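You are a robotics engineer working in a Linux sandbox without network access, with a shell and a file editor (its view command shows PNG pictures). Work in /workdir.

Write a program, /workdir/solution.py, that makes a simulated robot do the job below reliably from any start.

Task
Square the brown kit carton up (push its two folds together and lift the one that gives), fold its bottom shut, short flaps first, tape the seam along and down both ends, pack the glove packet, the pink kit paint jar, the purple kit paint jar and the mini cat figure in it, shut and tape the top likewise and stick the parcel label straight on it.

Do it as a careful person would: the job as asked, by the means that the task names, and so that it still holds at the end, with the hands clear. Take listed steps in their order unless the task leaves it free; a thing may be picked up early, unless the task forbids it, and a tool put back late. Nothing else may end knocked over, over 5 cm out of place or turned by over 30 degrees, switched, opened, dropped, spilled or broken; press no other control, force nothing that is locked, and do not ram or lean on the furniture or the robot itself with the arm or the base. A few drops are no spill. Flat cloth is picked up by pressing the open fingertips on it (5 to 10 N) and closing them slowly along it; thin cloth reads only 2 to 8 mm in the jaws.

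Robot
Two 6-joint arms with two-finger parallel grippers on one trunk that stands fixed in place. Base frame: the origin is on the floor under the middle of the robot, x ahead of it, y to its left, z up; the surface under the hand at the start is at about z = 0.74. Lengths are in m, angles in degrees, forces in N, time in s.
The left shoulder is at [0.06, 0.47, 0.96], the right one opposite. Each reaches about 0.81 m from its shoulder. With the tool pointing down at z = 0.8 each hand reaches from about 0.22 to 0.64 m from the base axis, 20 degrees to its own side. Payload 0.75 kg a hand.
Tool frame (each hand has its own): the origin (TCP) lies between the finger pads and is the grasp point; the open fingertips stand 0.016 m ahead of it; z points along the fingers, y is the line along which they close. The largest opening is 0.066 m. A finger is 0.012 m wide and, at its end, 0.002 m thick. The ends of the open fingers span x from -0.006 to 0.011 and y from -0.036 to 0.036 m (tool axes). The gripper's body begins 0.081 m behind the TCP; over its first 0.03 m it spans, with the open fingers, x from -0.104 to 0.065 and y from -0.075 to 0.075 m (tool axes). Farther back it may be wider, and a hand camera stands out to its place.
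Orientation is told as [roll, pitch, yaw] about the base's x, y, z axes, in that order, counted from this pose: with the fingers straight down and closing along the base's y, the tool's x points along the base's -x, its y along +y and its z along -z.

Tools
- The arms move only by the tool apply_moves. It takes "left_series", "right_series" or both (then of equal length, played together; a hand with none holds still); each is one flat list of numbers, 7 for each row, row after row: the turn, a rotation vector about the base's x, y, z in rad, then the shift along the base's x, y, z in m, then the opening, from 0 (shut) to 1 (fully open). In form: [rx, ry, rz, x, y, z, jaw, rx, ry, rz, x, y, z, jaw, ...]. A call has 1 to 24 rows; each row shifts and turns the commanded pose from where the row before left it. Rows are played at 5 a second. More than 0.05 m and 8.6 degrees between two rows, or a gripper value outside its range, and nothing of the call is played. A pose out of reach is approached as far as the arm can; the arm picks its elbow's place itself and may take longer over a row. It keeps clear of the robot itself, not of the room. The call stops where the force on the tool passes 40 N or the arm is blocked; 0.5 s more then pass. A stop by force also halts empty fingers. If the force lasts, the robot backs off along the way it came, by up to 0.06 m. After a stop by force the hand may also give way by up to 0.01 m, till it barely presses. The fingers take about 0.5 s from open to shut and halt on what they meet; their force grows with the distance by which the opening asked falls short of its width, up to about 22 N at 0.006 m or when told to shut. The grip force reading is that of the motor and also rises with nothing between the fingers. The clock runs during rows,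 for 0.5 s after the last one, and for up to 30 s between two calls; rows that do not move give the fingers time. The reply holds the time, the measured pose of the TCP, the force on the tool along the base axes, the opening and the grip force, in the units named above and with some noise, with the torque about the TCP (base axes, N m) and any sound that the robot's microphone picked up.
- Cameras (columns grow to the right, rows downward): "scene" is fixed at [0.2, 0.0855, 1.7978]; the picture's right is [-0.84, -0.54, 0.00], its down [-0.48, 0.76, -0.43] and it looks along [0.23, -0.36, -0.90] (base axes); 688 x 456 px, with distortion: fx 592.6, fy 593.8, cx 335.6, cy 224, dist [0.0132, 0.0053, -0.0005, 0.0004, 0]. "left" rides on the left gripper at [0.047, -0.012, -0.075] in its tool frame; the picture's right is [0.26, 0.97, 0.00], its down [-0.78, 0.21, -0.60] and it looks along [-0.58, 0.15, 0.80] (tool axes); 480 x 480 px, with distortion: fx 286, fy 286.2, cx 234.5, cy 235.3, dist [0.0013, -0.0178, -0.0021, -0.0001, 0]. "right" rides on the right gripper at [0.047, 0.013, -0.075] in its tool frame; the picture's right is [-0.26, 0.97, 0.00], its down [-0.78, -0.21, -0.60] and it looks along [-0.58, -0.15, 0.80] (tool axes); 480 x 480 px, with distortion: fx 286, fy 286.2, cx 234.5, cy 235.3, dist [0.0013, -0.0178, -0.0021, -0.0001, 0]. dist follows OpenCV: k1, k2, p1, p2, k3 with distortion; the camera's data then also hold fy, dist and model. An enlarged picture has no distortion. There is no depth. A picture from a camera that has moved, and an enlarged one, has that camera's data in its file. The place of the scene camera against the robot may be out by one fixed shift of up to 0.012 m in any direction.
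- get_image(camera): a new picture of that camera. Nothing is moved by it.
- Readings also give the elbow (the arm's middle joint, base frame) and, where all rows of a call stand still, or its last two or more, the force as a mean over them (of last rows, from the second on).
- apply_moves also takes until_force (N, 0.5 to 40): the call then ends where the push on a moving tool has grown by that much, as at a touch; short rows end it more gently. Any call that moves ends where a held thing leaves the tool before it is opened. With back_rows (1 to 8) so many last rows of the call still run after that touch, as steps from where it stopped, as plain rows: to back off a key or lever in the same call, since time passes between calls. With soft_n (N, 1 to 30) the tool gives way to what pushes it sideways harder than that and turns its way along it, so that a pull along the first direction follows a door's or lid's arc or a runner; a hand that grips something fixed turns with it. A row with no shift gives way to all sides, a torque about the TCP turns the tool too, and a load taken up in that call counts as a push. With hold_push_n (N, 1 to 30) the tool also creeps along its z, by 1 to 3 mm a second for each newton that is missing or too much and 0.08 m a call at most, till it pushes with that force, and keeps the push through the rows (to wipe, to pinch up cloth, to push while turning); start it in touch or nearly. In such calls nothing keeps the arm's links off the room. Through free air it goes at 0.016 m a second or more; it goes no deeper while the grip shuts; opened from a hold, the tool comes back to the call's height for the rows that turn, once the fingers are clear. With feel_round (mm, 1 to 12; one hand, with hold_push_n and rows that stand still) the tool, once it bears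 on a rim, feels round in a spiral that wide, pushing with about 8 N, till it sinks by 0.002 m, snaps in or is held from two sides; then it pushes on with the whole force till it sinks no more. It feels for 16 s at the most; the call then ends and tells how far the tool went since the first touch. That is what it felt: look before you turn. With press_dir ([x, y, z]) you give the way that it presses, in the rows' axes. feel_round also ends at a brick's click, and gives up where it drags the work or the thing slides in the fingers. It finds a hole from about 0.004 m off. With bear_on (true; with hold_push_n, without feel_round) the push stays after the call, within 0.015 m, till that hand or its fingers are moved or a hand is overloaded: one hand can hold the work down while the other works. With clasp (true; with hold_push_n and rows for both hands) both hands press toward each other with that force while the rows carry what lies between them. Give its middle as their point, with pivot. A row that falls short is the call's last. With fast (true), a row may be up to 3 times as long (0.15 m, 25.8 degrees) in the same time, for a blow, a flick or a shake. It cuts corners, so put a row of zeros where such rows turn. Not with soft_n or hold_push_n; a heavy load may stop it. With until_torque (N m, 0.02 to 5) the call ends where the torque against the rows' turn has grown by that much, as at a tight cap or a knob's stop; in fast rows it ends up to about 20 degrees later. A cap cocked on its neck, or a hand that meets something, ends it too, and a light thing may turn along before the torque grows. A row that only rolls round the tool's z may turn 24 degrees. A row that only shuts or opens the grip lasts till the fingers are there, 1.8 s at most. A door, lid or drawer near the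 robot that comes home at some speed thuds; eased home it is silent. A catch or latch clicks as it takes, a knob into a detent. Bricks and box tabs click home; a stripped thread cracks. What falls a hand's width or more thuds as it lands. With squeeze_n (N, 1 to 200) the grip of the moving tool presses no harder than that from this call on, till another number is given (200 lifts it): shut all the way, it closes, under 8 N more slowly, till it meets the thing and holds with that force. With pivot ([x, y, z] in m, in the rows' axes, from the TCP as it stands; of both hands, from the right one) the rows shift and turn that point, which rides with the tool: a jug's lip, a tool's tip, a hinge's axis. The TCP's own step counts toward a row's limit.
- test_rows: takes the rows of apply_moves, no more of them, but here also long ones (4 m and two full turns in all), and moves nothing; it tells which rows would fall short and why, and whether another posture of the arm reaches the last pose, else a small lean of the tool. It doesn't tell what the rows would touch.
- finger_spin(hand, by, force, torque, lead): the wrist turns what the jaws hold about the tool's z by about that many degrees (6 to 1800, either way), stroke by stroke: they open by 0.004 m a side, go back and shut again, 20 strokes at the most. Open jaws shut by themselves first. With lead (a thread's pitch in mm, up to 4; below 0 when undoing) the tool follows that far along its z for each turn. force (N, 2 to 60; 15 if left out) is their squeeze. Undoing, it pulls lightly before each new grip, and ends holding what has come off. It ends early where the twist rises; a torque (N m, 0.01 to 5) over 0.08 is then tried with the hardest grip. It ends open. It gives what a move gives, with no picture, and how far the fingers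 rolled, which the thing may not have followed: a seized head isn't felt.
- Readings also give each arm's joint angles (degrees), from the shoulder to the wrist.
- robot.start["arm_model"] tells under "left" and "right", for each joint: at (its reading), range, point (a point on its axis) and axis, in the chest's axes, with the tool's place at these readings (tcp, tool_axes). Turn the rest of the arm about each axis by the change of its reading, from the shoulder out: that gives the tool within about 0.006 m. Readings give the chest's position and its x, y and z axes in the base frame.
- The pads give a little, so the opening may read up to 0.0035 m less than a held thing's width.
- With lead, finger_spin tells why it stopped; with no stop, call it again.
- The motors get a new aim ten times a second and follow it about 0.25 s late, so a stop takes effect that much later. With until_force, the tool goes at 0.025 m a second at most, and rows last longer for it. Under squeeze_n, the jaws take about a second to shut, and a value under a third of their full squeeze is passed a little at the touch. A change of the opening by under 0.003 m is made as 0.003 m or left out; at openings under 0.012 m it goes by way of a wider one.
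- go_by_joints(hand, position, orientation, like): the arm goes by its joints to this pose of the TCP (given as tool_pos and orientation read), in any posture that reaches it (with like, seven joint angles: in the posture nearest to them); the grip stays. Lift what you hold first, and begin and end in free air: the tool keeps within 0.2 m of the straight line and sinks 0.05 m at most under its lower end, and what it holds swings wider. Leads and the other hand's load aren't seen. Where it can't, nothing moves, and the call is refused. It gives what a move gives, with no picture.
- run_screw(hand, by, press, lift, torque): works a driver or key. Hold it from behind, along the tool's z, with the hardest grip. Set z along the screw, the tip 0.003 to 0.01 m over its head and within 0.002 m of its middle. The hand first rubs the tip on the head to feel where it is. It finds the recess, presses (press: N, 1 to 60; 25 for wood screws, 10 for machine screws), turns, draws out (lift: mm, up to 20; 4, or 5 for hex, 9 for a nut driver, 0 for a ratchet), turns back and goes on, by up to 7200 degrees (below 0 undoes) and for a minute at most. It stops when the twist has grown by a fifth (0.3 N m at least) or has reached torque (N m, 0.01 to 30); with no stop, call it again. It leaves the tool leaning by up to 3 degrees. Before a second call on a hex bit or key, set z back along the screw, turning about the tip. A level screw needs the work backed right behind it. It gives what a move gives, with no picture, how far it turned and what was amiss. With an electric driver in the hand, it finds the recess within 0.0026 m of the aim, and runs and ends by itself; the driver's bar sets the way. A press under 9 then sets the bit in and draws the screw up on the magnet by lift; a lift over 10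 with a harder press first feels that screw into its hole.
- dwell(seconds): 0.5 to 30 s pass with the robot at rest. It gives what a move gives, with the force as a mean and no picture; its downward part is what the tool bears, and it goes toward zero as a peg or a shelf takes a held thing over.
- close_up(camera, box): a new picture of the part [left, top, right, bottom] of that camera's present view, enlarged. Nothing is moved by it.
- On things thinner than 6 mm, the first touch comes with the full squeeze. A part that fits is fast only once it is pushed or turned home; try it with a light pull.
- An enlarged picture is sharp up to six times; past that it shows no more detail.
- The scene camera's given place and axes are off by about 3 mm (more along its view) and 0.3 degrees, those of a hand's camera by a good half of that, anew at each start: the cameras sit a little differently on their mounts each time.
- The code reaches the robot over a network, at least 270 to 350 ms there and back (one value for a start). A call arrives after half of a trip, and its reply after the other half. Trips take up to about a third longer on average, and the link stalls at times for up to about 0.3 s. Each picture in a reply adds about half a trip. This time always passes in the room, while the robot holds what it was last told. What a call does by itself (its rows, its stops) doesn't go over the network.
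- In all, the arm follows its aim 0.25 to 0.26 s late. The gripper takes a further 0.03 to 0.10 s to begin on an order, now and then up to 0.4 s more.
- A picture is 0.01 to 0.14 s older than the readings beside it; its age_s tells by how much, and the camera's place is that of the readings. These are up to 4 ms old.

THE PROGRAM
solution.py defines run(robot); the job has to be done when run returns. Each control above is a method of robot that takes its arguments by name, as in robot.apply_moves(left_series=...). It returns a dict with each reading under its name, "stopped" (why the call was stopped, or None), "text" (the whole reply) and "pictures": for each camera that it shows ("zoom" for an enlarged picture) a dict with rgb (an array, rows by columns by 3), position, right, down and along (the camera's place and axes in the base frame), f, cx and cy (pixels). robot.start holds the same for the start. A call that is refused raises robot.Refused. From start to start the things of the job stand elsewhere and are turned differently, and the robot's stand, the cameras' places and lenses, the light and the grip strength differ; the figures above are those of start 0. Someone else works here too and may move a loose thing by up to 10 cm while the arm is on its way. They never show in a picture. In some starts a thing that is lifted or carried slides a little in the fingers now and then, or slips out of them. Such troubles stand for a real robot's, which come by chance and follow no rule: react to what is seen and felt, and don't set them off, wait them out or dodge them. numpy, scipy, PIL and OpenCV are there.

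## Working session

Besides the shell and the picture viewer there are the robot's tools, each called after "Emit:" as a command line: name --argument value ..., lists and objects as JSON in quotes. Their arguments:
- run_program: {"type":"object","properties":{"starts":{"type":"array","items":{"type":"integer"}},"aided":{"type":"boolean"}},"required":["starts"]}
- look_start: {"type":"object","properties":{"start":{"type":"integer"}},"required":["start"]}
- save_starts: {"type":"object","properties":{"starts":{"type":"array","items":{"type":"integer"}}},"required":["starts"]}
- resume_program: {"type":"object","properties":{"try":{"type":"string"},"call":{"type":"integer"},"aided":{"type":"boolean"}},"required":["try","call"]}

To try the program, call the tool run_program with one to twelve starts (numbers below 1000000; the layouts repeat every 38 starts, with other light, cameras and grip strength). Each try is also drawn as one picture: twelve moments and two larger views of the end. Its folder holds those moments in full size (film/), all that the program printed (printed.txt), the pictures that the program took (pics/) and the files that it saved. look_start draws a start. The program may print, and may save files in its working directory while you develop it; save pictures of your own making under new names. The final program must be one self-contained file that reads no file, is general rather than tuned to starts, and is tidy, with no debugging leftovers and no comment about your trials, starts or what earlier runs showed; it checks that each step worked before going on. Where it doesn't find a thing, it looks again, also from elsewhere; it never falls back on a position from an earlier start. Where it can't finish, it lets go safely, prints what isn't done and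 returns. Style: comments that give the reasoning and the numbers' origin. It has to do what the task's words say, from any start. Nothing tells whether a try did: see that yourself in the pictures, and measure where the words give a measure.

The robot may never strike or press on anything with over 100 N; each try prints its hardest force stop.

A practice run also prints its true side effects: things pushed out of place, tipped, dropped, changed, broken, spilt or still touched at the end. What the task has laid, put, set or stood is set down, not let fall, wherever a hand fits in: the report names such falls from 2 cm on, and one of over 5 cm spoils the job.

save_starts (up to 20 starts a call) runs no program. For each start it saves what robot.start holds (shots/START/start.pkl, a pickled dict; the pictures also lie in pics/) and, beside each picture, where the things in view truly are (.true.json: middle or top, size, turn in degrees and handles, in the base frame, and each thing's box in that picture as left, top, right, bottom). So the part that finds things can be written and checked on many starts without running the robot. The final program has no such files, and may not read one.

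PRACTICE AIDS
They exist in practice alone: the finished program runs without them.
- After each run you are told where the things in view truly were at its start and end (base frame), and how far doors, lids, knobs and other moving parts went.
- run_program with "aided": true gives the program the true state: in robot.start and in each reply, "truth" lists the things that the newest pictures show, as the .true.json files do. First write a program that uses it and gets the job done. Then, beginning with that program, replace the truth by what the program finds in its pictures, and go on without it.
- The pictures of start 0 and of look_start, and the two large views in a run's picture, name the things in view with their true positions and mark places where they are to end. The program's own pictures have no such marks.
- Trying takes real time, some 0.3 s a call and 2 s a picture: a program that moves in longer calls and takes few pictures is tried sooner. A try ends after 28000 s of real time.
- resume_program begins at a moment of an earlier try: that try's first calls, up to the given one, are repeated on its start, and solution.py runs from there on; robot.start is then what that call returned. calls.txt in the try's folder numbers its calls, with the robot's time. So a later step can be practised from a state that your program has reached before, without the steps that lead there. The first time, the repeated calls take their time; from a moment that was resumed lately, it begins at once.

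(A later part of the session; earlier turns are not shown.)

```bash
cd /workdir; cat src/a_geom.py src/b_motion.py
```

```text
import re
from itertools import product

import cv2
import numpy as np
from scipy import ndimage
from scipy.optimize import least_squares
from scipy.spatial import cKDTree
from scipy.spatial.transform import Rotation

# ---------------------------------------------------------------- geometry
# Poses are 4 x 4 matrices in the base frame; lengths are in m and angles in degrees.

X, Y, Z = np.eye(3)
TABLE = 0.74
HANDS, OTHER = ('left', 'right'), {'left': 'right', 'right': 'left'}
DOWN = np.diag([-1.0, 1.0, -1.0])  # the tool's axes at orientation [0, 0, 0]


class Trouble(Exception):
    """A step can't go on as planned."""


def vec(*a):
    return np.array(a, float)


def norm(v):
    return float(np.linalg.norm(v))


def unit(v):
    return np.asarray(v, float) / norm(v)


def cos(a):
    return np.cos(np.radians(a))


def sin(a):
    return np.sin(np.radians(a))


def tan(a):
    return np.tan(np.radians(a))


def wrap(a, period=360):
    return (a + period / 2) % period - period / 2


def heading(v):
    return float(np.degrees(np.arctan2(v[1], v[0])))


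def rot(axis, angle):
    x, y, z = unit(axis)
    k = np.array([[0, -z, y], [z, 0, -x], [-y, x, 0]])
    return np.eye(3) + sin(angle) * k + (1 - cos(angle)) * k @ k


def spin(v):
    """The rotation of a rotation vector given in degrees."""
    return rot(v, norm(v)) if norm(v) > 1e-12 else np.eye(3)


def pose(p=(0, 0, 0), R=np.eye(3)):
    T = np.eye(4)
    T[:3, :3], T[:3, 3] = R, p
    return T


def inv(T):
    return pose(-T[:3, :3].T @ T[:3, 3], T[:3, :3].T)


def at(T, p):
    return np.asarray(p, float) @ T[:3, :3].T + T[:3, 3]


def shifted(T, d):
    return pose(T[:3, 3] + d, T[:3, :3])


def turned(T, axis, angle, about=None):
    about = T[:3, 3] if about is None else np.asarray(about, float)
    R = rot(axis, angle)
    return pose(about + R @ (T[:3, 3] - about), R @ T[:3, :3])


def tool(p, z, y):
    """The tool at p with its fingers along z, closing as nearly along y as that allows."""
    z = unit(z)
    y = unit(y - z * (z @ y))
    return pose(p, np.column_stack([np.cross(y, z), y, z]))


def fingers(tip, z, y):
    """The same for the point between the fingertips, which is 16 mm ahead of the TCP."""
    T = tool(tip, z, y)
    return shifted(T, -T[:3, :3] @ vec(0.003, 0, 0.016))


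def turn_between(A, B):
    """The rotation vector, in rad about the base's axes, that takes pose A to pose B."""
    return Rotation.from_matrix(B[:3, :3] @ A[:3, :3].T).as_rotvec()


def between(A, B, share):
    R = spin(share * np.degrees(turn_between(A, B))) @ A[:3, :3]
    return pose(A[:3, 3] + share * (B[:3, 3] - A[:3, 3]), R)


# ---------------------------------------------------------------- the arms
# Link lengths and joint ranges are those of robot.start["arm_model"]. Its third joint is
# fixed, which leaves six; the left arm is the mirror image of the right one.

SHOULDER = {'left': vec(0.06, 0.47, 0.96), 'right': vec(0.06, -0.47, 0.96)}
MIRROR = {'left': vec(-1, 1, 1, -1, 1, -1), 'right': np.ones(6)}
UPPER_ARM, FOREARM, HAND = np.hypot(0.3, 0.06), 0.3, 0.2
CRANK = np.degrees(np.arctan2(0.06, 0.3))
LOWEST = vec(-175, -104, 2, -175, -105, -175)
HIGHEST = vec(175, 70, 178, 175, 126, 175)


def links(side, q):
    """The tool's pose, the elbow, the wrist and the six joint axes at the joint angles q."""
    q = q * MIRROR[side]
    waist = rot(Z, q[0])
    elbow = SHOULDER[side] + waist @ rot(Y, q[1] + CRANK)[:, 2] * UPPER_ARM
    fore = waist @ rot(Y, q[1] + q[2])
    wrist = elbow + fore[:, 2] * FOREARM
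    rolled = fore @ rot(Z, q[3])
    R = rolled @ rot(Y, q[4]) @ rot(Z, q[5])
    axes = np.array([Z, waist[:, 1], waist[:, 1], fore[:, 2], rolled[:, 1], R[:, 2]])
    return pose(wrist + R[:, 2] * HAND, R), elbow, wrist, axes * MIRROR[side][:, None]


def fk(side, q):
    return links(side, q)[0]


def ik(side, T, give=1e-6):
    """The joint angles for the tool pose T, or None if the arm would miss it by more than give.
    The wrist is always bent the same way, since rows can't take it through its straight pose."""
    w = T[:3, 3] - HAND * T[:3, 2] - SHOULDER[side]
    out = np.hypot(w[0], w[1])
    c = np.clip((w @ w - UPPER_ARM ** 2 - FOREARM ** 2) / (2 * UPPER_ARM * FOREARM), -1, 0.97)
    lean = heading([w[2], out]) - heading([UPPER_ARM + FOREARM * c, FOREARM * np.sqrt(1 - c * c)])
    lean = min(lean, HIGHEST[1] + CRANK - 1e-6)
    fore = vec(w[2] - UPPER_ARM * cos(lean), out - UPPER_ARM * sin(lean))
    pitch = heading(fore) % 360
    M = (rot(Z, heading(w)) @ rot(Y, pitch)).T @ T[:3, :3]
    wrist = heading(M[:, 2]), np.degrees(np.arccos(np.clip(M[2, 2], -1, 1))), heading([-M[2, 0], M[2, 1]])
    q = vec(heading(w), lean - CRANK, pitch - lean + CRANK, *wrist) * MIRROR[side]
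    return q if abs(norm(fore) - FOREARM) < give and (q >= LOWEST).all() and (q <= HIGHEST).all() else None


# ---------------------------------------------------------------- room to move
# The hand is taken as points on a few solids, measured in the scene camera's pictures and
# checked against the gripper's given size. Everything else is taken as boxes.


def solid(near, far, step=0.009):
    """Points on the skin between two rectangles (z, x from, x to, y from, y to) across the tool."""
    points = []
    count = int(abs(near[0] - far[0]) / step) + 2
    for k, (z, x0, x1, y0, y1) in enumerate(np.linspace(near, far, count)):
        xs, ys = (np.linspace(a, b, int(abs(b - a) / step) + 2) for a, b in ((x0, x1), (y0, y1)))
        points += [(x, y, z) for x in xs for y in ys if k in (0, count - 1) or x in (x0, x1) or y in (y0, y1)]
    return np.array(points)


FINGER = np.vstack([solid((0.016, -0.0015, 0.008, 0, 0.002), (-0.04, -0.023, 0.022, 0, 0.022)),
                    solid((-0.048, -0.023, 0.022, 0, 0.023), (-0.081, -0.022, 0.014, 0, 0.028), 0.014)])
PALM = np.vstack([solid((-0.081, -0.028, 0.01, -0.075, 0.075), (-0.106, -0.028, 0.01, -0.075, 0.075), 0.012),
                  solid((-0.083, -0.035, 0.02, -0.03, 0.03), (-0.2, -0.025, 0.025, -0.03, 0.03), 0.018),
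                  solid((-0.097, -0.104, -0.075, -0.022, 0.022), (-0.135, -0.095, -0.03, -0.022, 0.022), 0.014)])
LENS = solid((-0.072, 0.043, 0.06, 0.005, 0.024), (-0.092, 0.04, 0.065, 0.005, 0.024), 0.01)
LINK_RADIUS = 0.045


def hand_points(side, width):
    """The gripper in the tool's frame, with the fingers that far apart."""
    finger = FINGER + Y * width / 2
    return np.vstack([finger, finger * vec(1, -1, 1), PALM, LENS * vec(1, 1 if side == 'right' else -1, 1)])


def link_points(side, q):
    """Points along the middle of the upper arm and the forearm."""
    _, elbow, wrist, _ = links(side, q)
    return np.vstack([np.linspace(SHOULDER[side], elbow, 7), np.linspace(elbow, wrist, 10)])


def gap(points, boxes):
    """The least distance from the points to boxes given as (pose, size); below 0 inside one."""
    least = 0.1
    middle = points.mean(0)
    spread = np.sqrt(((points - middle) ** 2).sum(1).max())
    for T, size in boxes:
        half = np.asarray(size) / 2
        if (np.abs((middle - T[:3, 3]) @ T[:3, :3]) - half).max() - spread < least:
            d = np.abs((points - T[:3, 3]) @ T[:3, :3]) - half
            d = d[d.max(1) < max(least, 0)]
            if len(d):
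                least = min(least, (np.linalg.norm(np.maximum(d, 0), axis=1) + np.minimum(d.max(1), 0)).min())
    return least


def slack(side, q):
    """How far an arm is from stretching, from its joints' ends and from a straight wrist, where
    it would have to whirl. One degree counts as 2 mm."""
    stretch = norm(links(side, q)[2] - SHOULDER[side])
    return min(0.595 - stretch, 0.002 * min(np.minimum(q - LOWEST, HIGHEST - q).min(), q[4] - 8))


# The table, at its largest, and the arms' platform.
FURNITURE = [(pose((0.65, 0, TABLE - 0.1)), (1.0, 3.0, 0.2)), (pose((-0.04, 0, 0.635)), (0.446, 1.3, 0.4))]


class Room:
    """What one arm has to keep clear of: the furniture, some boxes and the other arm."""

    def __init__(self, arm, other, boxes, width, beside=None):
        self.arm, self.boxes = arm, FURNITURE + list(boxes)
        self.points = np.vstack([hand_points(arm.side, width), arm.load])
        track = [other.aim] if beside is None else [other.joints_for(T) for T in beside]
        points = np.vstack([hand_points(other.side, other.width), other.load])
        self.hand = cKDTree(np.vstack([at(other.true_pose(q), points) for q in track]))
        self.limb = cKDTree(np.vstack([link_points(other.side, q + other.zero) for q in track]))

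    def clearance(self, q):
        points = at(self.arm.true_pose(q), self.points)
        limb = link_points(self.arm.side, q + self.arm.zero)
        near = lambda tree, some: tree.query(some, distance_upper_bound=0.15)[0].min()
        # Both arms may be out of place, so they keep 8 mm more from each other than from things.
        arms = min(near(self.hand, points[::4]), near(self.limb, limb) - 2 * LINK_RADIUS,
                   min(near(self.limb, points[::4]), near(self.hand, limb)) - LINK_RADIUS) - 0.008
        return min(arms, gap(points, self.boxes), gap(limb[4:], self.boxes) - LINK_RADIUS)

    def route(self, start, goal):
        """Joint angles to pass on the way, found by growing a random tree from either end."""
        ends = [(q, self.clearance(q)) for q in (start, goal)]

        def free(a, b):
            count = int(np.abs(b - a).max() / 2.5) + 2
            for k in sorted(range(1, count + 1), key=lambda k: -(k & -k)):
                q = a + (b - a) * k / count
                # 25 mm in the open, less where the way begins or ends close to something.
                need = min([0.025] + [had - 0.003 + 0.001 * np.abs(q - end).max() for end, had in ends])
                if self.clearance(q) < need:
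                    return False
            return True

        if free(start, goal):
            return [goal]
        random = np.random.default_rng(0)
        trees = [[start]], [[goal]]
        for n in range(400):
            scatter = min(6 + n / 4, 35)
            via = start + (goal - start) * random.uniform(-0.1, 1.1)
            via = via + scatter * (random.normal(size=6) * vec(0.6, 0.6, 0.6, 1, 1, 1) - vec(0, 0.6, 0, 0, 0, 0))
            via = np.clip(via, np.maximum(LOWEST, vec(-175, -80, 20, -175, 12, -175)), HIGHEST - 5)
            if self.clearance(via) < 0.025:
                continue
            joined = []
            for tree in trees:
                nearest = sorted(tree[1:], key=lambda way: np.abs(way[-1] - via).sum())[:2]
                joined.append(next((way for way in tree[:1] + nearest if free(way[-1], via)), None))
            if all(way is not None for way in joined):
                return joined[0][1:] + [via] + joined[1][::-1]
            for tree, way in zip(trees, joined):
                if way is not None:
                    tree.append(way + [via])
        raise Trouble(f'the {self.arm.side} hand finds no free way')


# ---------------------------------------------------------------- moving
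# A soft joint rests short of its command by its friction and sags under the arm's weight.
# Both are added to the command beforehand. The figures, in degrees, are fits of commanded
# against read joint angles; the sag's are per metre of lever of the elbow, wrist and TCP.

FRICTION = vec(0.2, 1.03, 0.48, 0.32, 0.26, 0.27)
SAG = np.array([[0, 0, 0], [1.66, 0.88, 1.53], [0, 1.55, -0.48], [0, 0, 3.25], [0, 0, 0.9], [0, 0, 0]])
OPENING = 0.066
HOME = {'left': tool((0.28, 0.27, 1.03), -Z, rot(Z, -30) @ Y), 'right': tool((0.28, -0.42, 1.03), -Z, Y)}


class Arm:
    def __init__(self, side, reading):
        self.side = side
        self.zero = np.zeros(6)  # true minus read joint angles
        self.base = np.eye(4)  # takes the shoulder from its nominal place to its true one
        self.bias = np.zeros(6)  # tracking error that friction and sag don't explain
        self.way = np.zeros(6)  # the way each joint last moved, -1 to 1
        self.jaw = 1.0
        self.load = np.zeros((0, 3))  # points on what the hand holds, in the tool's frame
        self.read(reading)
        self.restart()

    def read(self, reading):
        get = lambda name: np.array(reading[self.side + '_' + name], float)
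        R = Rotation.from_euler('xyz', get('orientation'), degrees=True).as_matrix() @ DOWN
        self.read_pose = pose(get('tool_pos'), R)
        self.q = np.delete(get('joint angles'), 2)
        self.force = get('wrist_force')
        self.width = float(get('grip_width'))

    def restart(self):
        """After a stop the robot's own aim lies where the tool is."""
        self.sent, self.aim = self.read_pose, self.q

    def true_pose(self, q):
        return self.base @ fk(self.side, q + self.zero)

    @property
    def tcp(self):
        return self.true_pose(self.q)

    @property
    def goal(self):
        return self.true_pose(self.aim)

    @property
    def lag(self):
        """How far the tool is held off its goal."""
        return self.tcp[:3, 3] - self.goal[:3, 3]

    @property
    def stiffness(self):
        """In N/m, for a push from below; the shoulder gives most, at about 150 N m/rad."""
        return 150 / norm((self.goal[:3, 3] - SHOULDER[self.side])[:2]) ** 2

    def joints_for(self, T, give=1e-6):
        q = ik(self.side, inv(self.base) @ T, give)
        return None if q is None else q - self.zero

    def sag(self, q):
        T, elbow, wrist, axes = links(self.side, q)
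        pivots = np.array([SHOULDER[self.side]] * 2 + [elbow] + [wrist] * 3)
        levers = [-np.cross(axes, p - pivots)[:, 2] for p in (elbow, wrist, T[:3, 3])]
        return (SAG * np.transpose(levers)).sum(1)

    def command(self, q):
        """The pose to ask for so that the joints go on from their last aim to q."""
        self.way = np.clip(self.way + (q - self.aim) / 0.15, -1, 1)
        self.aim = q
        return fk(self.side, q + FRICTION * self.way - self.sag(q) - self.bias)


class Body:
    def __init__(self, robot):
        self.robot = robot
        self.heard = []
        self.arms = {side: Arm(side, robot.start) for side in HANDS}
        self.left, self.right = self.arms['left'], self.arms['right']

    def call(self, name, **arguments):
        reply = getattr(self.robot, name)(**arguments)
        self.heard += re.findall('rip|snap|thud', ' '.join(re.findall('heard:.*', reply['text'])))
        if 'left_tool_pos' in reply:
            for arm in self.arms.values():
                arm.read(reply)
        return reply

    def play(self, tracks, jaws=None, rest=0, **options):
        """Plays lists of joint angles, one row each, and tells whether they ran to their end."""
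        for side, jaw in (jaws or {}).items():
            self.arms[side].jaw = float(np.clip(jaw / OPENING, 0, 1))
        arms = [self.arms[side] for side in HANDS if side in tracks or side in (jaws or {})]
        count = max([len(track) for track in tracks.values()] + [1])
        rows = []
        for i in range(count):
            poses = [arm.command(tracks[arm.side][i]) if arm.side in tracks else arm.sent for arm in arms]
            steps = [np.r_[turn_between(arm.sent, T), T[:3, 3] - arm.sent[:3, 3]] for arm, T in zip(arms, poses)]
            parts = int(max(max(norm(s[:3]) / 0.148, norm(s[3:]) / 0.049) for s in steps)) + 1
            rows += [[s / parts for s in steps]] * parts
            for arm, T in zip(arms, poses):
                arm.sent = T
        rows += [[np.zeros(6)] * len(arms)] * rest
        for first in range(0, len(rows), 24):
            series = {arm.side + '_series': [float(a) for row in rows[first:first + 24] for a in (*row[k], arm.jaw)]
                      for k, arm in enumerate(arms)}
            reply = self.call('apply_moves', **series, **options)
            if reply['stopped'] or 'out of reach' in reply['text']:
                for arm in arms:
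                    arm.restart()
                    if not reply['stopped']:  # the rows ended early, but the aim still bears the arm
                        arm.sent = arm.command(arm.q)
                return False
        return True

    def move(self, paths, speed=0.15, turn=35, **options):
        """Moves the tools in step along straight lines through the poses of their paths."""
        paths = {side: [path] if isinstance(path, np.ndarray) else path for side, path in paths.items()}
        last = {side: self.arms[side].goal for side in paths}
        tracks = {side: [self.arms[side].aim] for side in paths}
        for poses in zip(*paths.values()):
            ends = dict(zip(paths, poses))
            seconds = max(max(norm(T[:3, 3] - last[side][:3, 3]) / speed,
                              np.degrees(norm(turn_between(last[side], T))) / turn) for side, T in ends.items())
            count = max(1, int(np.ceil(5 * seconds - 0.01)))
            for side, T in ends.items():
                for i in range(count):
                    q = self.arms[side].joints_for(between(last[side], T, (i + 1) / count), 0.01)
                    if q is None or np.abs(q - tracks[side][-1]).max() > 60:
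                        raise Trouble(f'the {side} hand cannot reach {np.round(T[:3, 3], 2)}')
                    tracks[side].append(q)
            last = ends
        return self.play({side: track[1:] for side, track in tracks.items()}, **options)

    def swing(self, side, stations, **options):
        """Moves by straight lines in joint space."""
        track = [self.arms[side].aim]
        self.arms[side].bias = np.zeros(6)  # it holds for one posture only
        for q in stations:
            way = [fk(side, p) for p in np.linspace(track[-1], q, 9)]
            length = max(norm(B[:3, 3] - A[:3, 3]) / 0.042 for A, B in zip(way, way[1:]))
            turn = max(norm(turn_between(A, B)) / 0.135 for A, B in zip(way, way[1:]))
            count = int(max(8 * length, 8 * turn, np.abs(q - track[-1]).max() / 10)) + 1
            track += list(np.linspace(track[-1], q, count + 1)[1:])
        return self.play({side: track[1:]}, **options)

    def room(self, side, boxes, width=None, beside=None):
        arm = self.arms[side]
        return Room(arm, self.arms[OTHER[side]], boxes, arm.width if width is None else width, beside)

    def travel(self, side, T, boxes, width=None):
        """Takes a hand through free air to T, round these boxes, and sets its opening on the way."""
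        arm = self.arms[side]
        goal = arm.joints_for(T, 0.005)
        if goal is None:
            raise Trouble(f'the {side} hand cannot reach {np.round(T[:3, 3], 2)}')
        stations = self.room(side, boxes, max(arm.width, width or 0)).route(arm.aim, goal)
        return self.swing(side, stations, jaws=None if width is None else {side: width})

    def rate(self, side, paths, boxes, width=0.0, beside=None, enough=0.03):
        """The room and reach left by the best of these paths, each a list of poses, and its index.
        The arm must also be able to aim 35 mm below the last pose, as it does to press."""
        arm, room = self.arms[side], self.room(side, boxes, width, beside)
        ranked = []
        for index, path in enumerate(paths):
            track = [arm.joints_for(T) for T in path + [shifted(path[-1], -0.035 * Z)]]
            if all(q is not None for q in track) and np.abs(np.diff(track, axis=0)).max() < 90:
                del track[-1]
                reach = min(slack(side, q + arm.zero) for q in track)
                # Among paths with equal room, those that are easily reached come first.
                bonus = 0.1 * min(reach, 0.06) - 2e-5 * np.abs(track[0] - arm.aim).sum()
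                ranked.append((min(reach, enough), bonus, index, track))
        best, choice = -1, (-1, None)
        for score, bonus, index, track in sorted(ranked, key=lambda r: -r[0] - r[1]):
            for q in track[::-1]:
                if score + bonus > best:
                    score = min(score, room.clearance(q))
            if score + bonus > best:
                best, choice = score + bonus, (score, index)
        return choice

    def best(self, side, make, options, boxes, width=0.0, beside=None, steps=()):
        """The option for which make gives the path with the most room. Where that is under 15 mm,
        the option's numbers are then varied by these steps for as long as it helps."""
        room, way = -1, None
        for _ in range(8):
            options = list(options)
            more, index = self.rate(side, [make(*option) for option in options], boxes, width, beside)
            if more < room + 0.0003:
                break
            room, way = more, options[index]
            options = [np.add(way, change) for change in product(*[{-step, 0, step} for step in steps]) if steps and room < 0.015]
        if room < 0:
            raise Trouble(f'the {side} hand has no room')
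        return way

    def jump(self, side, q):
        """Goes by the robot's own planner, if that agrees; it also makes the aim known exactly."""
        arm = self.arms[side]
        before = arm.aim
        T = arm.command(q)
        angles = Rotation.from_matrix(T[:3, :3] @ DOWN).as_euler('xyz', degrees=True)
        try:
            self.call('go_by_joints', hand=side, position=T[:3, 3].tolist(), orientation=angles.tolist(),
                      like=np.insert(q, 2, 0).tolist())
        except self.robot.Refused:
            arm.aim = before
            return False
        arm.sent = T
        return True

    def settle(self, *sides, within=0.002, tries=3):
        """Takes out what is left of the tracking error. The tools have to be free of contact."""
        for _ in range(tries):
            arms = [self.arms[side] for side in sides]
            arms = [arm for arm in arms if norm(arm.lag) > within or norm(turn_between(arm.tcp, arm.goal)) > 0.02]
            if not arms:
                return
            for arm in arms:
                error = arm.q - arm.aim
                off = np.abs(error) > 0.12
                arm.bias = np.clip(arm.bias + off * error * np.where(error * arm.way < 0, 1, 0.7), -4, 4)
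                arm.way = np.where(off, -np.sign(error), arm.way)
            self.play({arm.side: [arm.aim] for arm in arms})

    def trace(self, paths, most=0.012, speed=0.05):
        """Follows paths under a light load: each step adds what the tool fell short by in the
        one before, up to a limit, so that the force stays small where something is in the way."""
        extra = {side: np.zeros(3) for side in paths}
        for poses in zip(*paths.values()):
            if not self.move({side: shifted(T, extra[side]) for side, T in zip(paths, poses)}, speed=speed):
                return False
            for side, T in zip(paths, poses):
                extra[side] = extra[side] + 0.8 * (T[:3, 3] - self.arms[side].tcp[:3, 3])
                extra[side] *= min(1, most / max(norm(extra[side]), 1e-9))
        return True

    def grip(self, side, width, **options):
        return self.play({}, jaws={side: width}, **options)

    def shift(self, side, by, **options):
        return self.move({side: shifted(self.arms[side].goal, by)}, **options)

    def back_off(self, *sides, by=0.04):
        """Goes up and back, which needs less reach than straight up."""
        goals = {side: self.arms[side].goal for side in sides}
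        self.move({side: shifted(T, by * unit(Z - T[:3, 2])) for side, T in goals.items()}, speed=0.1)

    def lower(self, sides, force=3.5, most=0.045):
        """Goes down in small steps until each hand bears with about that force."""
        arms = [self.arms[side] for side in sides]
        wanted = {arm: arm.lag[2] + max(force / arm.stiffness, 0.0025) for arm in arms}
        floor = {arm: arm.goal[2, 3] - most for arm in arms}
        while arms:
            steps = {arm: np.clip(wanted[arm] - arm.lag[2] + 0.0005, 0.002, 0.012) for arm in arms}
            if not self.move({arm.side: shifted(arm.goal, -steps[arm] * Z) for arm in arms}, speed=0.04):
                return
            arms = [arm for arm in arms if arm.lag[2] < wanted[arm] and arm.goal[2, 3] > floor[arm]]
```

```bash
cd /workdir; cat src/d_carton.py src/i_tape.py src/k_job.py
```

```text
# ---------------------------------------------------------------- the carton
# Sizes between the creases, which lie on the inner faces of the board.

LENGTH, WIDTH, HEIGHT, FLAP, BOARD = 0.22, 0.15, 0.102, 0.076, 0.0035
SIDES = {'near': (X, LENGTH, WIDTH), 'far': (-X, LENGTH, WIDTH), 'left': (-Y, WIDTH, LENGTH), 'right': (Y, WIDTH, LENGTH)}

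# The rim's height when the carton stands on its unfolded top flaps, and on its shut bottom.
UPSIDE_DOWN, UPRIGHT = TABLE + 0.177, TABLE + HEIGHT + BOARD

# The flat carton's frame lies on the table in the middle of the fold that gives way last, with x
# toward the other fold and y toward the top flaps. Its outline was fitted to close-ups.
FLAT_LENGTH, FLAT_HALF, FLAT_TOP = LENGTH + WIDTH, 0.1265, 0.0122
FLAT = [('brown', 0.5, rectangle(0.02, FLAT_LENGTH - 0.02, -0.105, 0.105, 0.01, 0.02)),
        ('brown', 0.5, border(0.002, FLAT_LENGTH - 0.002, -0.125, 0.125, 0.01, -0.012, 0.006)),
        ('brown', -0.6, border(0.002, FLAT_LENGTH - 0.002, -0.125, 0.125, 0.01, 0.012, 0.006))]


def flat_edges():
    """The edges of the four uppermost flaps; those on the short wall slope up to the slot."""
    edges = []
    for sign in (-1, 1):
        for x0, x1, half, z0, z1 in ((0.0033, WIDTH - 0.0033, 0.123, 0.007, FLAT_TOP),
                                     (WIDTH + 0.0033, FLAT_LENGTH - 0.0033, FLAT_HALF, FLAT_TOP, FLAT_TOP)):
            corners = [vec(x, sign * y, z) for x, y, z in ((x1, 0.057, z1), (x1, half, z1), (x0, half, z0), (x0, 0.057, z0))]
            corners = corners[::sign]
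            edges += zip(corners, corners[1:])
    return edge_points(edges)


class Tube:
    """The carton as it lies in the flat one's frame, with its short walls raised by an angle."""

    names = 'under', 'upper', 'lifted', 'following'

    def __init__(self, frame, angle=2.0):
        self.frame, self.angle = frame, angle

    def on_wall(self, angle, radius, along):
        """A point on the outside of the short wall that is lifted."""
        return at(self.frame, vec(LENGTH, along, BOARD) + rot(Y, -angle) @ vec(radius, 0, -BOARD))

    def as_box(self):
        """The same carton with its bottom flaps, which point toward -y, taken as the upper ones."""
        middle = vec(LENGTH / 2, FLAP - FLAT_HALF, BOARD) + rot(Y, -self.angle)[:, 0] * WIDTH / 2
        return Box(self.frame @ pose(middle, np.column_stack([-X, -Z, -Y])), 90 - self.angle)

    def parts(self, without=()):
        """The walls, each with its flaps, as boxes."""
        raised, foot = rot(Y, -self.angle), BOARD * Z
        walls = ((foot, np.eye(3), LENGTH, -1), (foot + WIDTH * raised[:, 0], np.eye(3), LENGTH, 1),
                 (foot + LENGTH * X, raised, WIDTH, -1), (foot, raised, WIDTH, 1))
        return [(self.frame @ pose(start + R @ vec(span / 2, 0, out * BOARD / 2), R), (span, 2 * FLAT_HALF, BOARD))
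                for name, (start, R, span, out) in zip(self.names, walls) if name not in without]


class Box:
    """The carton as it stands. Its frame lies in the middle between the creases of the long
    upper flaps; x runs along the seam, from the far end to the near one, and z is up."""

    def __init__(self, frame, skew=0.0):
        self.frame, self.skew = frame, skew  # skew: by how much the short walls are turned off square
        self.flaps = dict.fromkeys(SIDES, 0.0)  # 0 is upright, 90 is shut

    def hinge(self, name, angle):
        """A flap's frame: x along its crease, y out of its outer face, z to its free edge."""
        out, span, _ = SIDES[name]
        slanted = rot(Z, -self.skew) @ out
        # The short flaps are creased one board lower, so that the long ones lie on them.
        middle, out = (out * span / 2 - Z * BOARD, slanted) if span == LENGTH else (slanted * span / 2, out)
        along = np.cross(out, Z)
        return self.frame @ pose(middle, rot(along, angle) @ np.column_stack([along, out, Z]))

    def on_flap(self, name, angle, radius, along=0.0, off=0.0):
        return at(self.hinge(name, angle), (along, BOARD + off, radius))

    def parts(self, without=()):
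        """The walls and flaps as boxes, for the check of room."""
        boxes = []
        for name, (_, _, breadth) in SIDES.items():
            crease = self.hinge(name, 0)
            height = (crease[2, 3] if self.frame[2, 2] > 0.9 else UPSIDE_DOWN) - TABLE
            boxes.append((crease @ pose((0, BOARD / 2, -height / 2)), (breadth, BOARD, height)))
            if name not in without:
                middle = pose((0, BOARD / 2, FLAP / 2))
                boxes.append((self.hinge(name, self.flaps[name]) @ middle, (breadth - 2 * BOARD, BOARD, FLAP)))
        return boxes


# ---------------------------------------------------------------- taping
# The gun's frame lies in the middle of its roll: x points to its head, and z is up as it lies
# on the table. Its measures are from close-ups. The fingers lean toward the handle's end, so
# that a longer part of their pads bears on it and the gun doesn't droop.

ROLLER, ROLLER_RADIUS = vec(0.105, -0.06, 0), 0.012
GUN_HOLD = tool((-0.085, -0.0245, -0.008), X * sin(31) - Z * cos(31), Y)
RING = np.array([[cos(a), sin(a), 0] for a in range(0, 360, 12)])
GUN_POINTS = np.vstack([ring + z * Z for z in (-0.029, 0, 0.029) for ring in (0.054 * RING, ROLLER + 0.012 * RING[::3])]
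                       + [np.linspace((-0.06, y, z), (-0.187, y, z), 10) for y in (-0.035, -0.012) for z in (-0.015, 0.015)]
                       + [np.linspace((0.04, -0.01, z), (0.094, -0.033, z), 5) for z in (-0.029, 0.029)])
# The faces that the tape runs over: where the roller's axle is at their upper edge or middle,
# the way along it, and the outward normal.
END, TOP = LENGTH / 2 + BOARD + ROLLER_RADIUS, BOARD + ROLLER_RADIUS
FAR_END, SEAM, NEAR_END = (-END * X, Z, -X), (TOP * Z, X, Z), (END * X, Z, X)


class Taper(Packer):
    def over_gun(self, frame, rises):
        """Joint angles over the grip on the lying gun. The wrist is nearly straight there, and would
        whirl on an upright line, so its joints are kept still and the tool tips a little instead."""
        T = frame @ GUN_HOLD
        q = self.right.joints_for(T)
        if q is None:
            raise Trouble('the tape gun is out of reach')
        miss = lambda arm, rise: self.right.true_pose(np.r_[arm, q[3:]])[:3, 3] - T[:3, 3] - rise * Z
        return [np.r_[least_squares(miss, q[:3], args=(rise,)).x, q[3:]] for rise in rises]

    def take_gun(self):
        down = self.over_gun(self.places[GUN], np.linspace(0.08, 0, 9))
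        self.travel('right', self.right.true_pose(down[0]), self.around([GUN]), 0.05)
        self.settle('right')
        self.play({'right': down})
        self.grip('right', 0.028, rest=1)
        self.grip('right', 0, rest=3, squeeze_n=200)
        self.gun_home = self.places.pop(GUN)
        self.right.load = at(inv(GUN_HOLD), GUN_POINTS)
        self.play({'right': down[::-1]})

    def return_gun(self):
        down = self.over_gun(self.gun_home, np.r_[0.08, 0.06, 0.04, 0.03, 0.02, np.linspace(0.014, -0.002, 5)])
        self.travel('right', self.right.true_pose(down[0]), self.around())
        self.settle('right')
        self.play({'right': down})
        self.grip('right', 0.05, rest=2)
        self.right.load = np.zeros((0, 3))
        self.places[GUN] = self.gun_home
        self.play({'right': down[3::-1]})

    def hold_seam(self):
        """Presses both long flaps shut near their near end, with one finger on each."""
        box, axes = self.box, self.box.frame[:3, :3]

        def tips(angle):
            return box.on_flap('left', angle, 0.058, -0.06), box.on_flap('right', angle, 0.058, 0.06)

        def place(lean, sign, angle, rise=0.0):
            return fingers(np.mean(tips(angle), 0) + rise * Z, -axes @ (Z + X * tan(lean)), sign * axes @ Y)

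        way = self.best('left', lambda *way: [place(*way, 50, 0.03), place(*way, 90)],
                        product((30, 40, 46), (1, -1)), self.around(SIDES), 0.05)
        self.travel('left', place(*way, 50, 0.03), self.around(), 0.064)
        self.settle('left')
        for angle, rise in ((53, 0), (65, 0), (78, 0), (90, 0), (90, -0.015)):
            self.move({'left': place(*way, angle, rise)}, speed=0.05, jaws={'left': norm(np.subtract(*tips(angle))) - 0.002})
        box.flaps.update(left=90, right=90)

    def gun_on(self, face, along, slope, off=0.0):
        """The tool's pose with the roller that far along a face and off it; slope is the angle by
        which the handle rises from the direction of the near end."""
        origin, way, out = face
        handle = X * cos(slope) + Z * sin(slope)
        R = np.column_stack([-handle, np.cross(handle, Y), Y])
        return self.box.frame @ pose(origin + way * along + out * off - R @ ROLLER, R) @ GUN_HOLD

    def roll(self, face, along, slope, off):
        """Goes there, makes up for the lag along the face and gives the sounds that were heard."""
        self.heard.clear()
        T = self.gun_on(face, along, slope, off)
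        self.move({'right': shifted(T, self.extra)}, speed=0.06)
        self.short = at(T @ inv(GUN_HOLD), ROLLER) - at(self.right.tcp @ inv(GUN_HOLD), ROLLER)
        out = self.box.frame[:3, :3] @ face[2]
        self.extra = self.extra + 0.6 * (self.short - out * (out @ self.short) * (off < 0.015))
        self.extra *= min(1, 0.02 / max(norm(self.extra), 1e-9))
        return list(self.heard)

    def slope_for(self, face, span, slopes):
        """The first of these slopes at which the arm takes the gun over that span with ease."""
        def ease(slope):
            ends = [self.right.joints_for(self.gun_on(face, along, slope)) for along in span]
            return min(-1 if q is None else min(slack('right', q + self.right.zero), 0.05) for q in ends)

        slope = max(slopes, key=ease)
        if ease(slope) < 0.005:
            raise Trouble('the tape gun cannot reach the seam')
        return slope

    def bring_gun(self, face, along, slope):
        self.extra = np.zeros(3)
        self.travel('right', self.gun_on(face, along, slope, 0.025), self.around())
        self.settle('right')

    def stroke(self, face, span, slope, press):
        """Rolls along a span and yields each sound with the place where it was heard. The tape rips
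        once for each 2 cm that stick, and snaps where it starts anew after a gap."""
        for along in np.linspace(*span, int(abs(span[1] - span[0]) / 0.009) + 2):
            for sound in self.roll(face, along, slope, -press):
                yield along, sound

    def tape_up(self, face, slope):
        """Tapes an end from below: two lengths on the wall, and a third rip round its edge."""
        for attempt in range(4):
            low, rips = -0.023 - 0.006 * attempt, 0
            self.roll(face, low, slope, 0.018)
            for along, sound in self.stroke(face, (low, 0.013 + 0.004 * attempt), slope, 0.036 + 0.004 * attempt):
                rips = rips + 1 if sound == 'rip' else 0
                if rips == 3:
                    return
            self.roll(face, 0.01, slope, 0.018)
        raise Trouble('the tape does not stick to the end of the carton')

    def tape_down(self, slope):
        """Takes the strip on down the near end and tells whether it stuck for two lengths. This
        push can slide the carton, so it grows only till the tape is heard."""
        self.roll(NEAR_END, 0.04, slope, 0.022)
        sounds = self.roll(NEAR_END, -0.01, slope, 0.02)
        for press in (0, 0.009, 0.018, 0.027, 0.036):
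            sounds += self.roll(NEAR_END, -0.01, slope, -press)
            if sounds:
                break
        for along in (-0.019, -0.027, -0.035, -0.043):
            if len(sounds) < 2:
                press = min(press + 0.009, 0.036)
                sounds += self.roll(NEAR_END, along, slope, -press)
        # A roller that has slipped on to the top rips too, but it can't sink.
        return sounds == ['rip', 'rip'] and self.short[2] > -0.009

    def tape_seam(self, span, slope, press):
        """Goes back and presses harder from where the tape snapped or stayed silent."""
        for attempt in range(4):
            good = span[0]
            self.roll(SEAM, span[0], slope, 0.022)
            for along, sound in self.stroke(SEAM, span, slope, press + 0.005 * attempt):
                if along > good + 0.05 or sound == 'snap' and (along > span[0] or not attempt):
                    break
                good = along
            else:
                along = span[1]
            self.roll(SEAM, along, slope, 0.022)
            if along == span[1] and good > along - 0.04:
                return
            span = max(good - 0.03, -0.082), span[1]
        raise Trouble('the tape does not stick to the seam')

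    def tape(self):
        """Tapes up the far end, along the seam and down the near end. The wrist can't turn the gun
        all that way, so there are two strips, which overlap by 3 cm. The gun yields in the jaws
        by up to 6 degrees, which is 2 cm at the roller, so the tape's way is checked by ear."""
        first = self.slope_for(FAR_END, (-0.03, 0.05), (140, 132, 124, 116))
        last = self.slope_for(NEAR_END, (-0.03, 0.03), (22, 29, 36))
        self.bring_gun(FAR_END, -0.023, first)
        self.tape_up(FAR_END, first)
        self.roll(FAR_END, 0.015, first, 0.0)
        self.roll(FAR_END, 0.05, first - 8, -0.01)
        slope = self.slope_for(SEAM, (-0.09, 0), (100, 108))
        self.tape_seam((-0.08, 0.005), slope, 0.015)
        # The blade cuts once the roller is 9 cm from the last place where the tape sticks.
        self.roll(SEAM, -0.05, slope + 5, 0.11)
        # The tape now holds the flaps, so the left hand can leave the seam to the gun.
        self.back_off('left', by=0.05)
        self.travel('left', HOME['left'], self.around())
        slope = self.slope_for(SEAM, (-0.02, 0.13), (45, 38, 52))
        self.bring_gun(SEAM, -0.015, slope)
        self.pin([vec(x, -0.058, BOARD) for x in (0.03, 0.06)], (20, 35, 45), range(0, 360, 45), SIDES,
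                 [self.gun_on(SEAM, x, slope) for x in (-0.02, 0.05, 0.12)] + [self.gun_on(NEAR_END, -0.02, last)])
        self.tape_seam((-0.015, 0.118), slope, 0.031)
        if not self.tape_down(last):
            self.roll(NEAR_END, 0.01, last, 0.022)
            self.tape_up(NEAR_END, last)
        self.roll(NEAR_END, 0.0, last, 0.02)
        self.roll(NEAR_END, 0.12, last + 10, 0.025)
        self.back_off('left', by=0.05)


# ---------------------------------------------------------------- the job
# The gun reaches both ends and the seam only with the carton near one place and heading. It is
# turned over where both hands meet its long walls head on, and packed where the left hand
# comes down into it upright.

TAPING = (0.38, -0.15, 137)
CLASP = 0.078  # how far below the shut bottom the hands hold the carton: level with its weight
LABEL_LENGTH, LABEL_SPOT = 0.114, vec(0, -0.037, BOARD)  # beside the seam, as the leaflet shows


class Job(Opener):
    def shut_bottom(self):
        self.stand_up(standing(max(0.335, self.front + 0.065), -0.07, UPSIDE_DOWN, 92))
        # Pushed next to the wall that is held, the first flap squares the carton instead of shearing it.
        self.box.frame = self.box.frame @ pose(-X * sin(self.box.skew) * WIDTH / 2)
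        self.box.skew = 0
        self.bend({'left': 'near'}, (0, 15, 30, 45, 60, 75, 90, 100), 0.063, (15, 5), -0.055 * Y)
        self.fold_short('left', 'near', 162, -0.03 * Y)
        self.let_go('right')
        self.find_box()
        self.pinch('left', 'right', leans=(-24, -12, -34))
        self.fold_short('right', 'far')
        self.let_go('left')
        self.find_box()
        taping = [standing(*TAPING[:2], UPSIDE_DOWN, TAPING[2])]
        self.pinch('right', 'right', taping)
        self.drag(['right'], taping)
        self.let_go('right')
        self.find_box()

    def seal(self):
        self.fold_long()
        self.find_box()
        self.take_gun()
        self.hold_seam()
        self.tape()
        self.return_gun()
        self.find_box()

    def clasp(self, side, frame, pitch, off):
        """The open tool with its fingertips on a long wall; frame lies between the two hands."""
        out = SIDES[side][0]
        return frame @ fingers(out * (WIDTH / 2 + BOARD + off), -out * cos(pitch) - Z * sin(pitch), X if side == 'left' else -X)

    def flip_stations(self, frame):
        """The frames between the hands as the carton goes over, each with the fingers' pitch. They
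        always point down by 12 degrees at the table, to keep the hands off it, and never by more."""
        start = frame @ pose(-CLASP * Z)
        middle = standing(0.4, frame[1, 3], 0.92, 178)
        end = standing(0.39, frame[1, 3], UPRIGHT - HEIGHT + CLASP + 0.008, 178) @ pose(R=rot(Y, 180))
        rolls = [(middle @ pose(R=rot(Y, roll)), 12 * cos(roll)) for roll in range(0, 181, 15)]
        return [(start, 12), (shifted(start, 0.02 * Z), 12)] + rolls + [(end, -12)]

    def flip_room(self, frame):
        stations = self.flip_stations(frame)
        paths = {side: [self.clasp(side, K, pitch, 0) for K, pitch in stations[::3]] + [self.clasp(side, *stations[-1], 0.03)]
                 for side in HANDS}
        return min(self.rate(side, [path], self.around(SIDES), 0.06)[0] for side, path in paths.items())

    def flip(self):
        goal = max((standing(x, y, UPSIDE_DOWN, 178) for x in (0.38,) for y in (-0.13, -0.16)), key=self.flip_room)
        self.slide({'left': vec(0.095, -0.06, BOARD), 'right': vec(-0.08, 0.062, BOARD)}, goal)
        self.find_box()
        stations = self.flip_stations(self.box.frame)
        for side in HANDS:
            self.travel(side, self.clasp(side, *stations[0], 0.02), self.around(), 0.06)
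        self.settle(*HANDS)
        self.move({side: self.clasp(side, *stations[0], -0.018) for side in HANDS}, speed=0.04)
        self.move({side: [self.clasp(side, *station, -0.018) for station in stations[1:]] for side in HANDS}, speed=0.08, turn=25)
        self.lower(HANDS, 2.5, 0.02)
        self.move({side: self.clasp(side, shifted(stations[-1][0], -0.006 * Z), -12, 0.03) for side in HANDS}, speed=0.04)
        self.box = Box(standing(*stations[-1][0][:2, 3], UPRIGHT, 178))
        self.find_box()

    def fill(self):
        self.splay()
        self.find_box()
        packing = standing(max(0.315, self.front + 0.055), -0.035, UPRIGHT, 90)
        taping = standing(*TAPING[:2], UPRIGHT, TAPING[2])
        self.shift_box([taping, packing])
        self.go_home('right')
        self.pack()
        self.shift_box([taping])

    def shut_top(self):
        self.pin([vec(x, -0.079, 0.002) for x in (0, 0.02)], (30,), (0, 180), ['left'])
        for name in ('far', 'near'):
            self.fold_short('right', name, 152)
        self.back_off('left', by=0.05)
        self.find_box()

    def take_label(self):
        feeder = self.places[FEEDER]
        inward = feeder[:3, 1]

        def path(tilt, sign):
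            T = feeder @ fingers((0, 0.016 - LABEL_LENGTH / 2, 0), Y * cos(tilt) - Z * sin(tilt), sign * Z)
            return [shifted(T, -0.05 * T[:3, 2]), T]

        before, T = path(*self.best('left', path, product((20, 30), (1, -1)), self.around([FEEDER]), 0.025))
        self.travel('left', before, self.around(), 0.025)
        self.settle('left')
        self.descend('left', T, 0.04)
        self.grip('left', 0, rest=3, squeeze_n=200)
        self.shift('left', 0.06 * (Z - inward), speed=0.04)
        self.shift('left', 0.08 * Z)

    def stick_label(self):
        box = self.box.frame

        def held(angle, tilt, radius=0.096, up=0.0, back=0.0):
            tip = LABEL_SPOT + vec(radius * cos(angle) + back - LABEL_LENGTH / 2, 0, radius * sin(angle) + 0.003 + up)
            return box @ fingers(tip, -X * cos(tilt) - Z * sin(tilt), Z)

        def dab(lean, aside, turn, x, rise):
            return box @ fingers(LABEL_SPOT + vec(x, 0, rise), -(Z + Y * tan(lean) - X * tan(aside)), rot(Z, turn) @ X)

        self.travel('left', held(32, 20, up=0.04), self.around())
        self.settle('left')
        self.move({'left': [held(32, 20, 0.094), held(20, 22, 0.095), held(10, 24), held(1, 26)]}, speed=0.035)
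        way = self.best('right', lambda *way: [dab(*way, -0.02, 0.04), dab(*way, -0.02, 0.015)],
                        product((10, 25, 35), (0, 15, 30), range(0, 360, 45)), self.around(HANDS))
        self.travel('right', dab(*way, -0.02, 0.03), self.around(), 0)
        self.settle('right')
        self.move({'right': dab(*way, -0.02, -0.008)}, speed=0.04)
        self.grip('left', 0.012, rest=2)
        self.move({'left': [held(1, 26, up=0.007, back=back) for back in (0.012, 0.03)]}, speed=0.02)
        self.move({'left': held(1, 26, up=0.03, back=0.09)})
        self.move({'right': [dab(*way, *spot) for spot in ((-0.02, 0.02), (0.045, 0.02), (0.045, -0.008), (0.045, 0.05))]}, speed=0.04)
        self.go_home(*HANDS)
```

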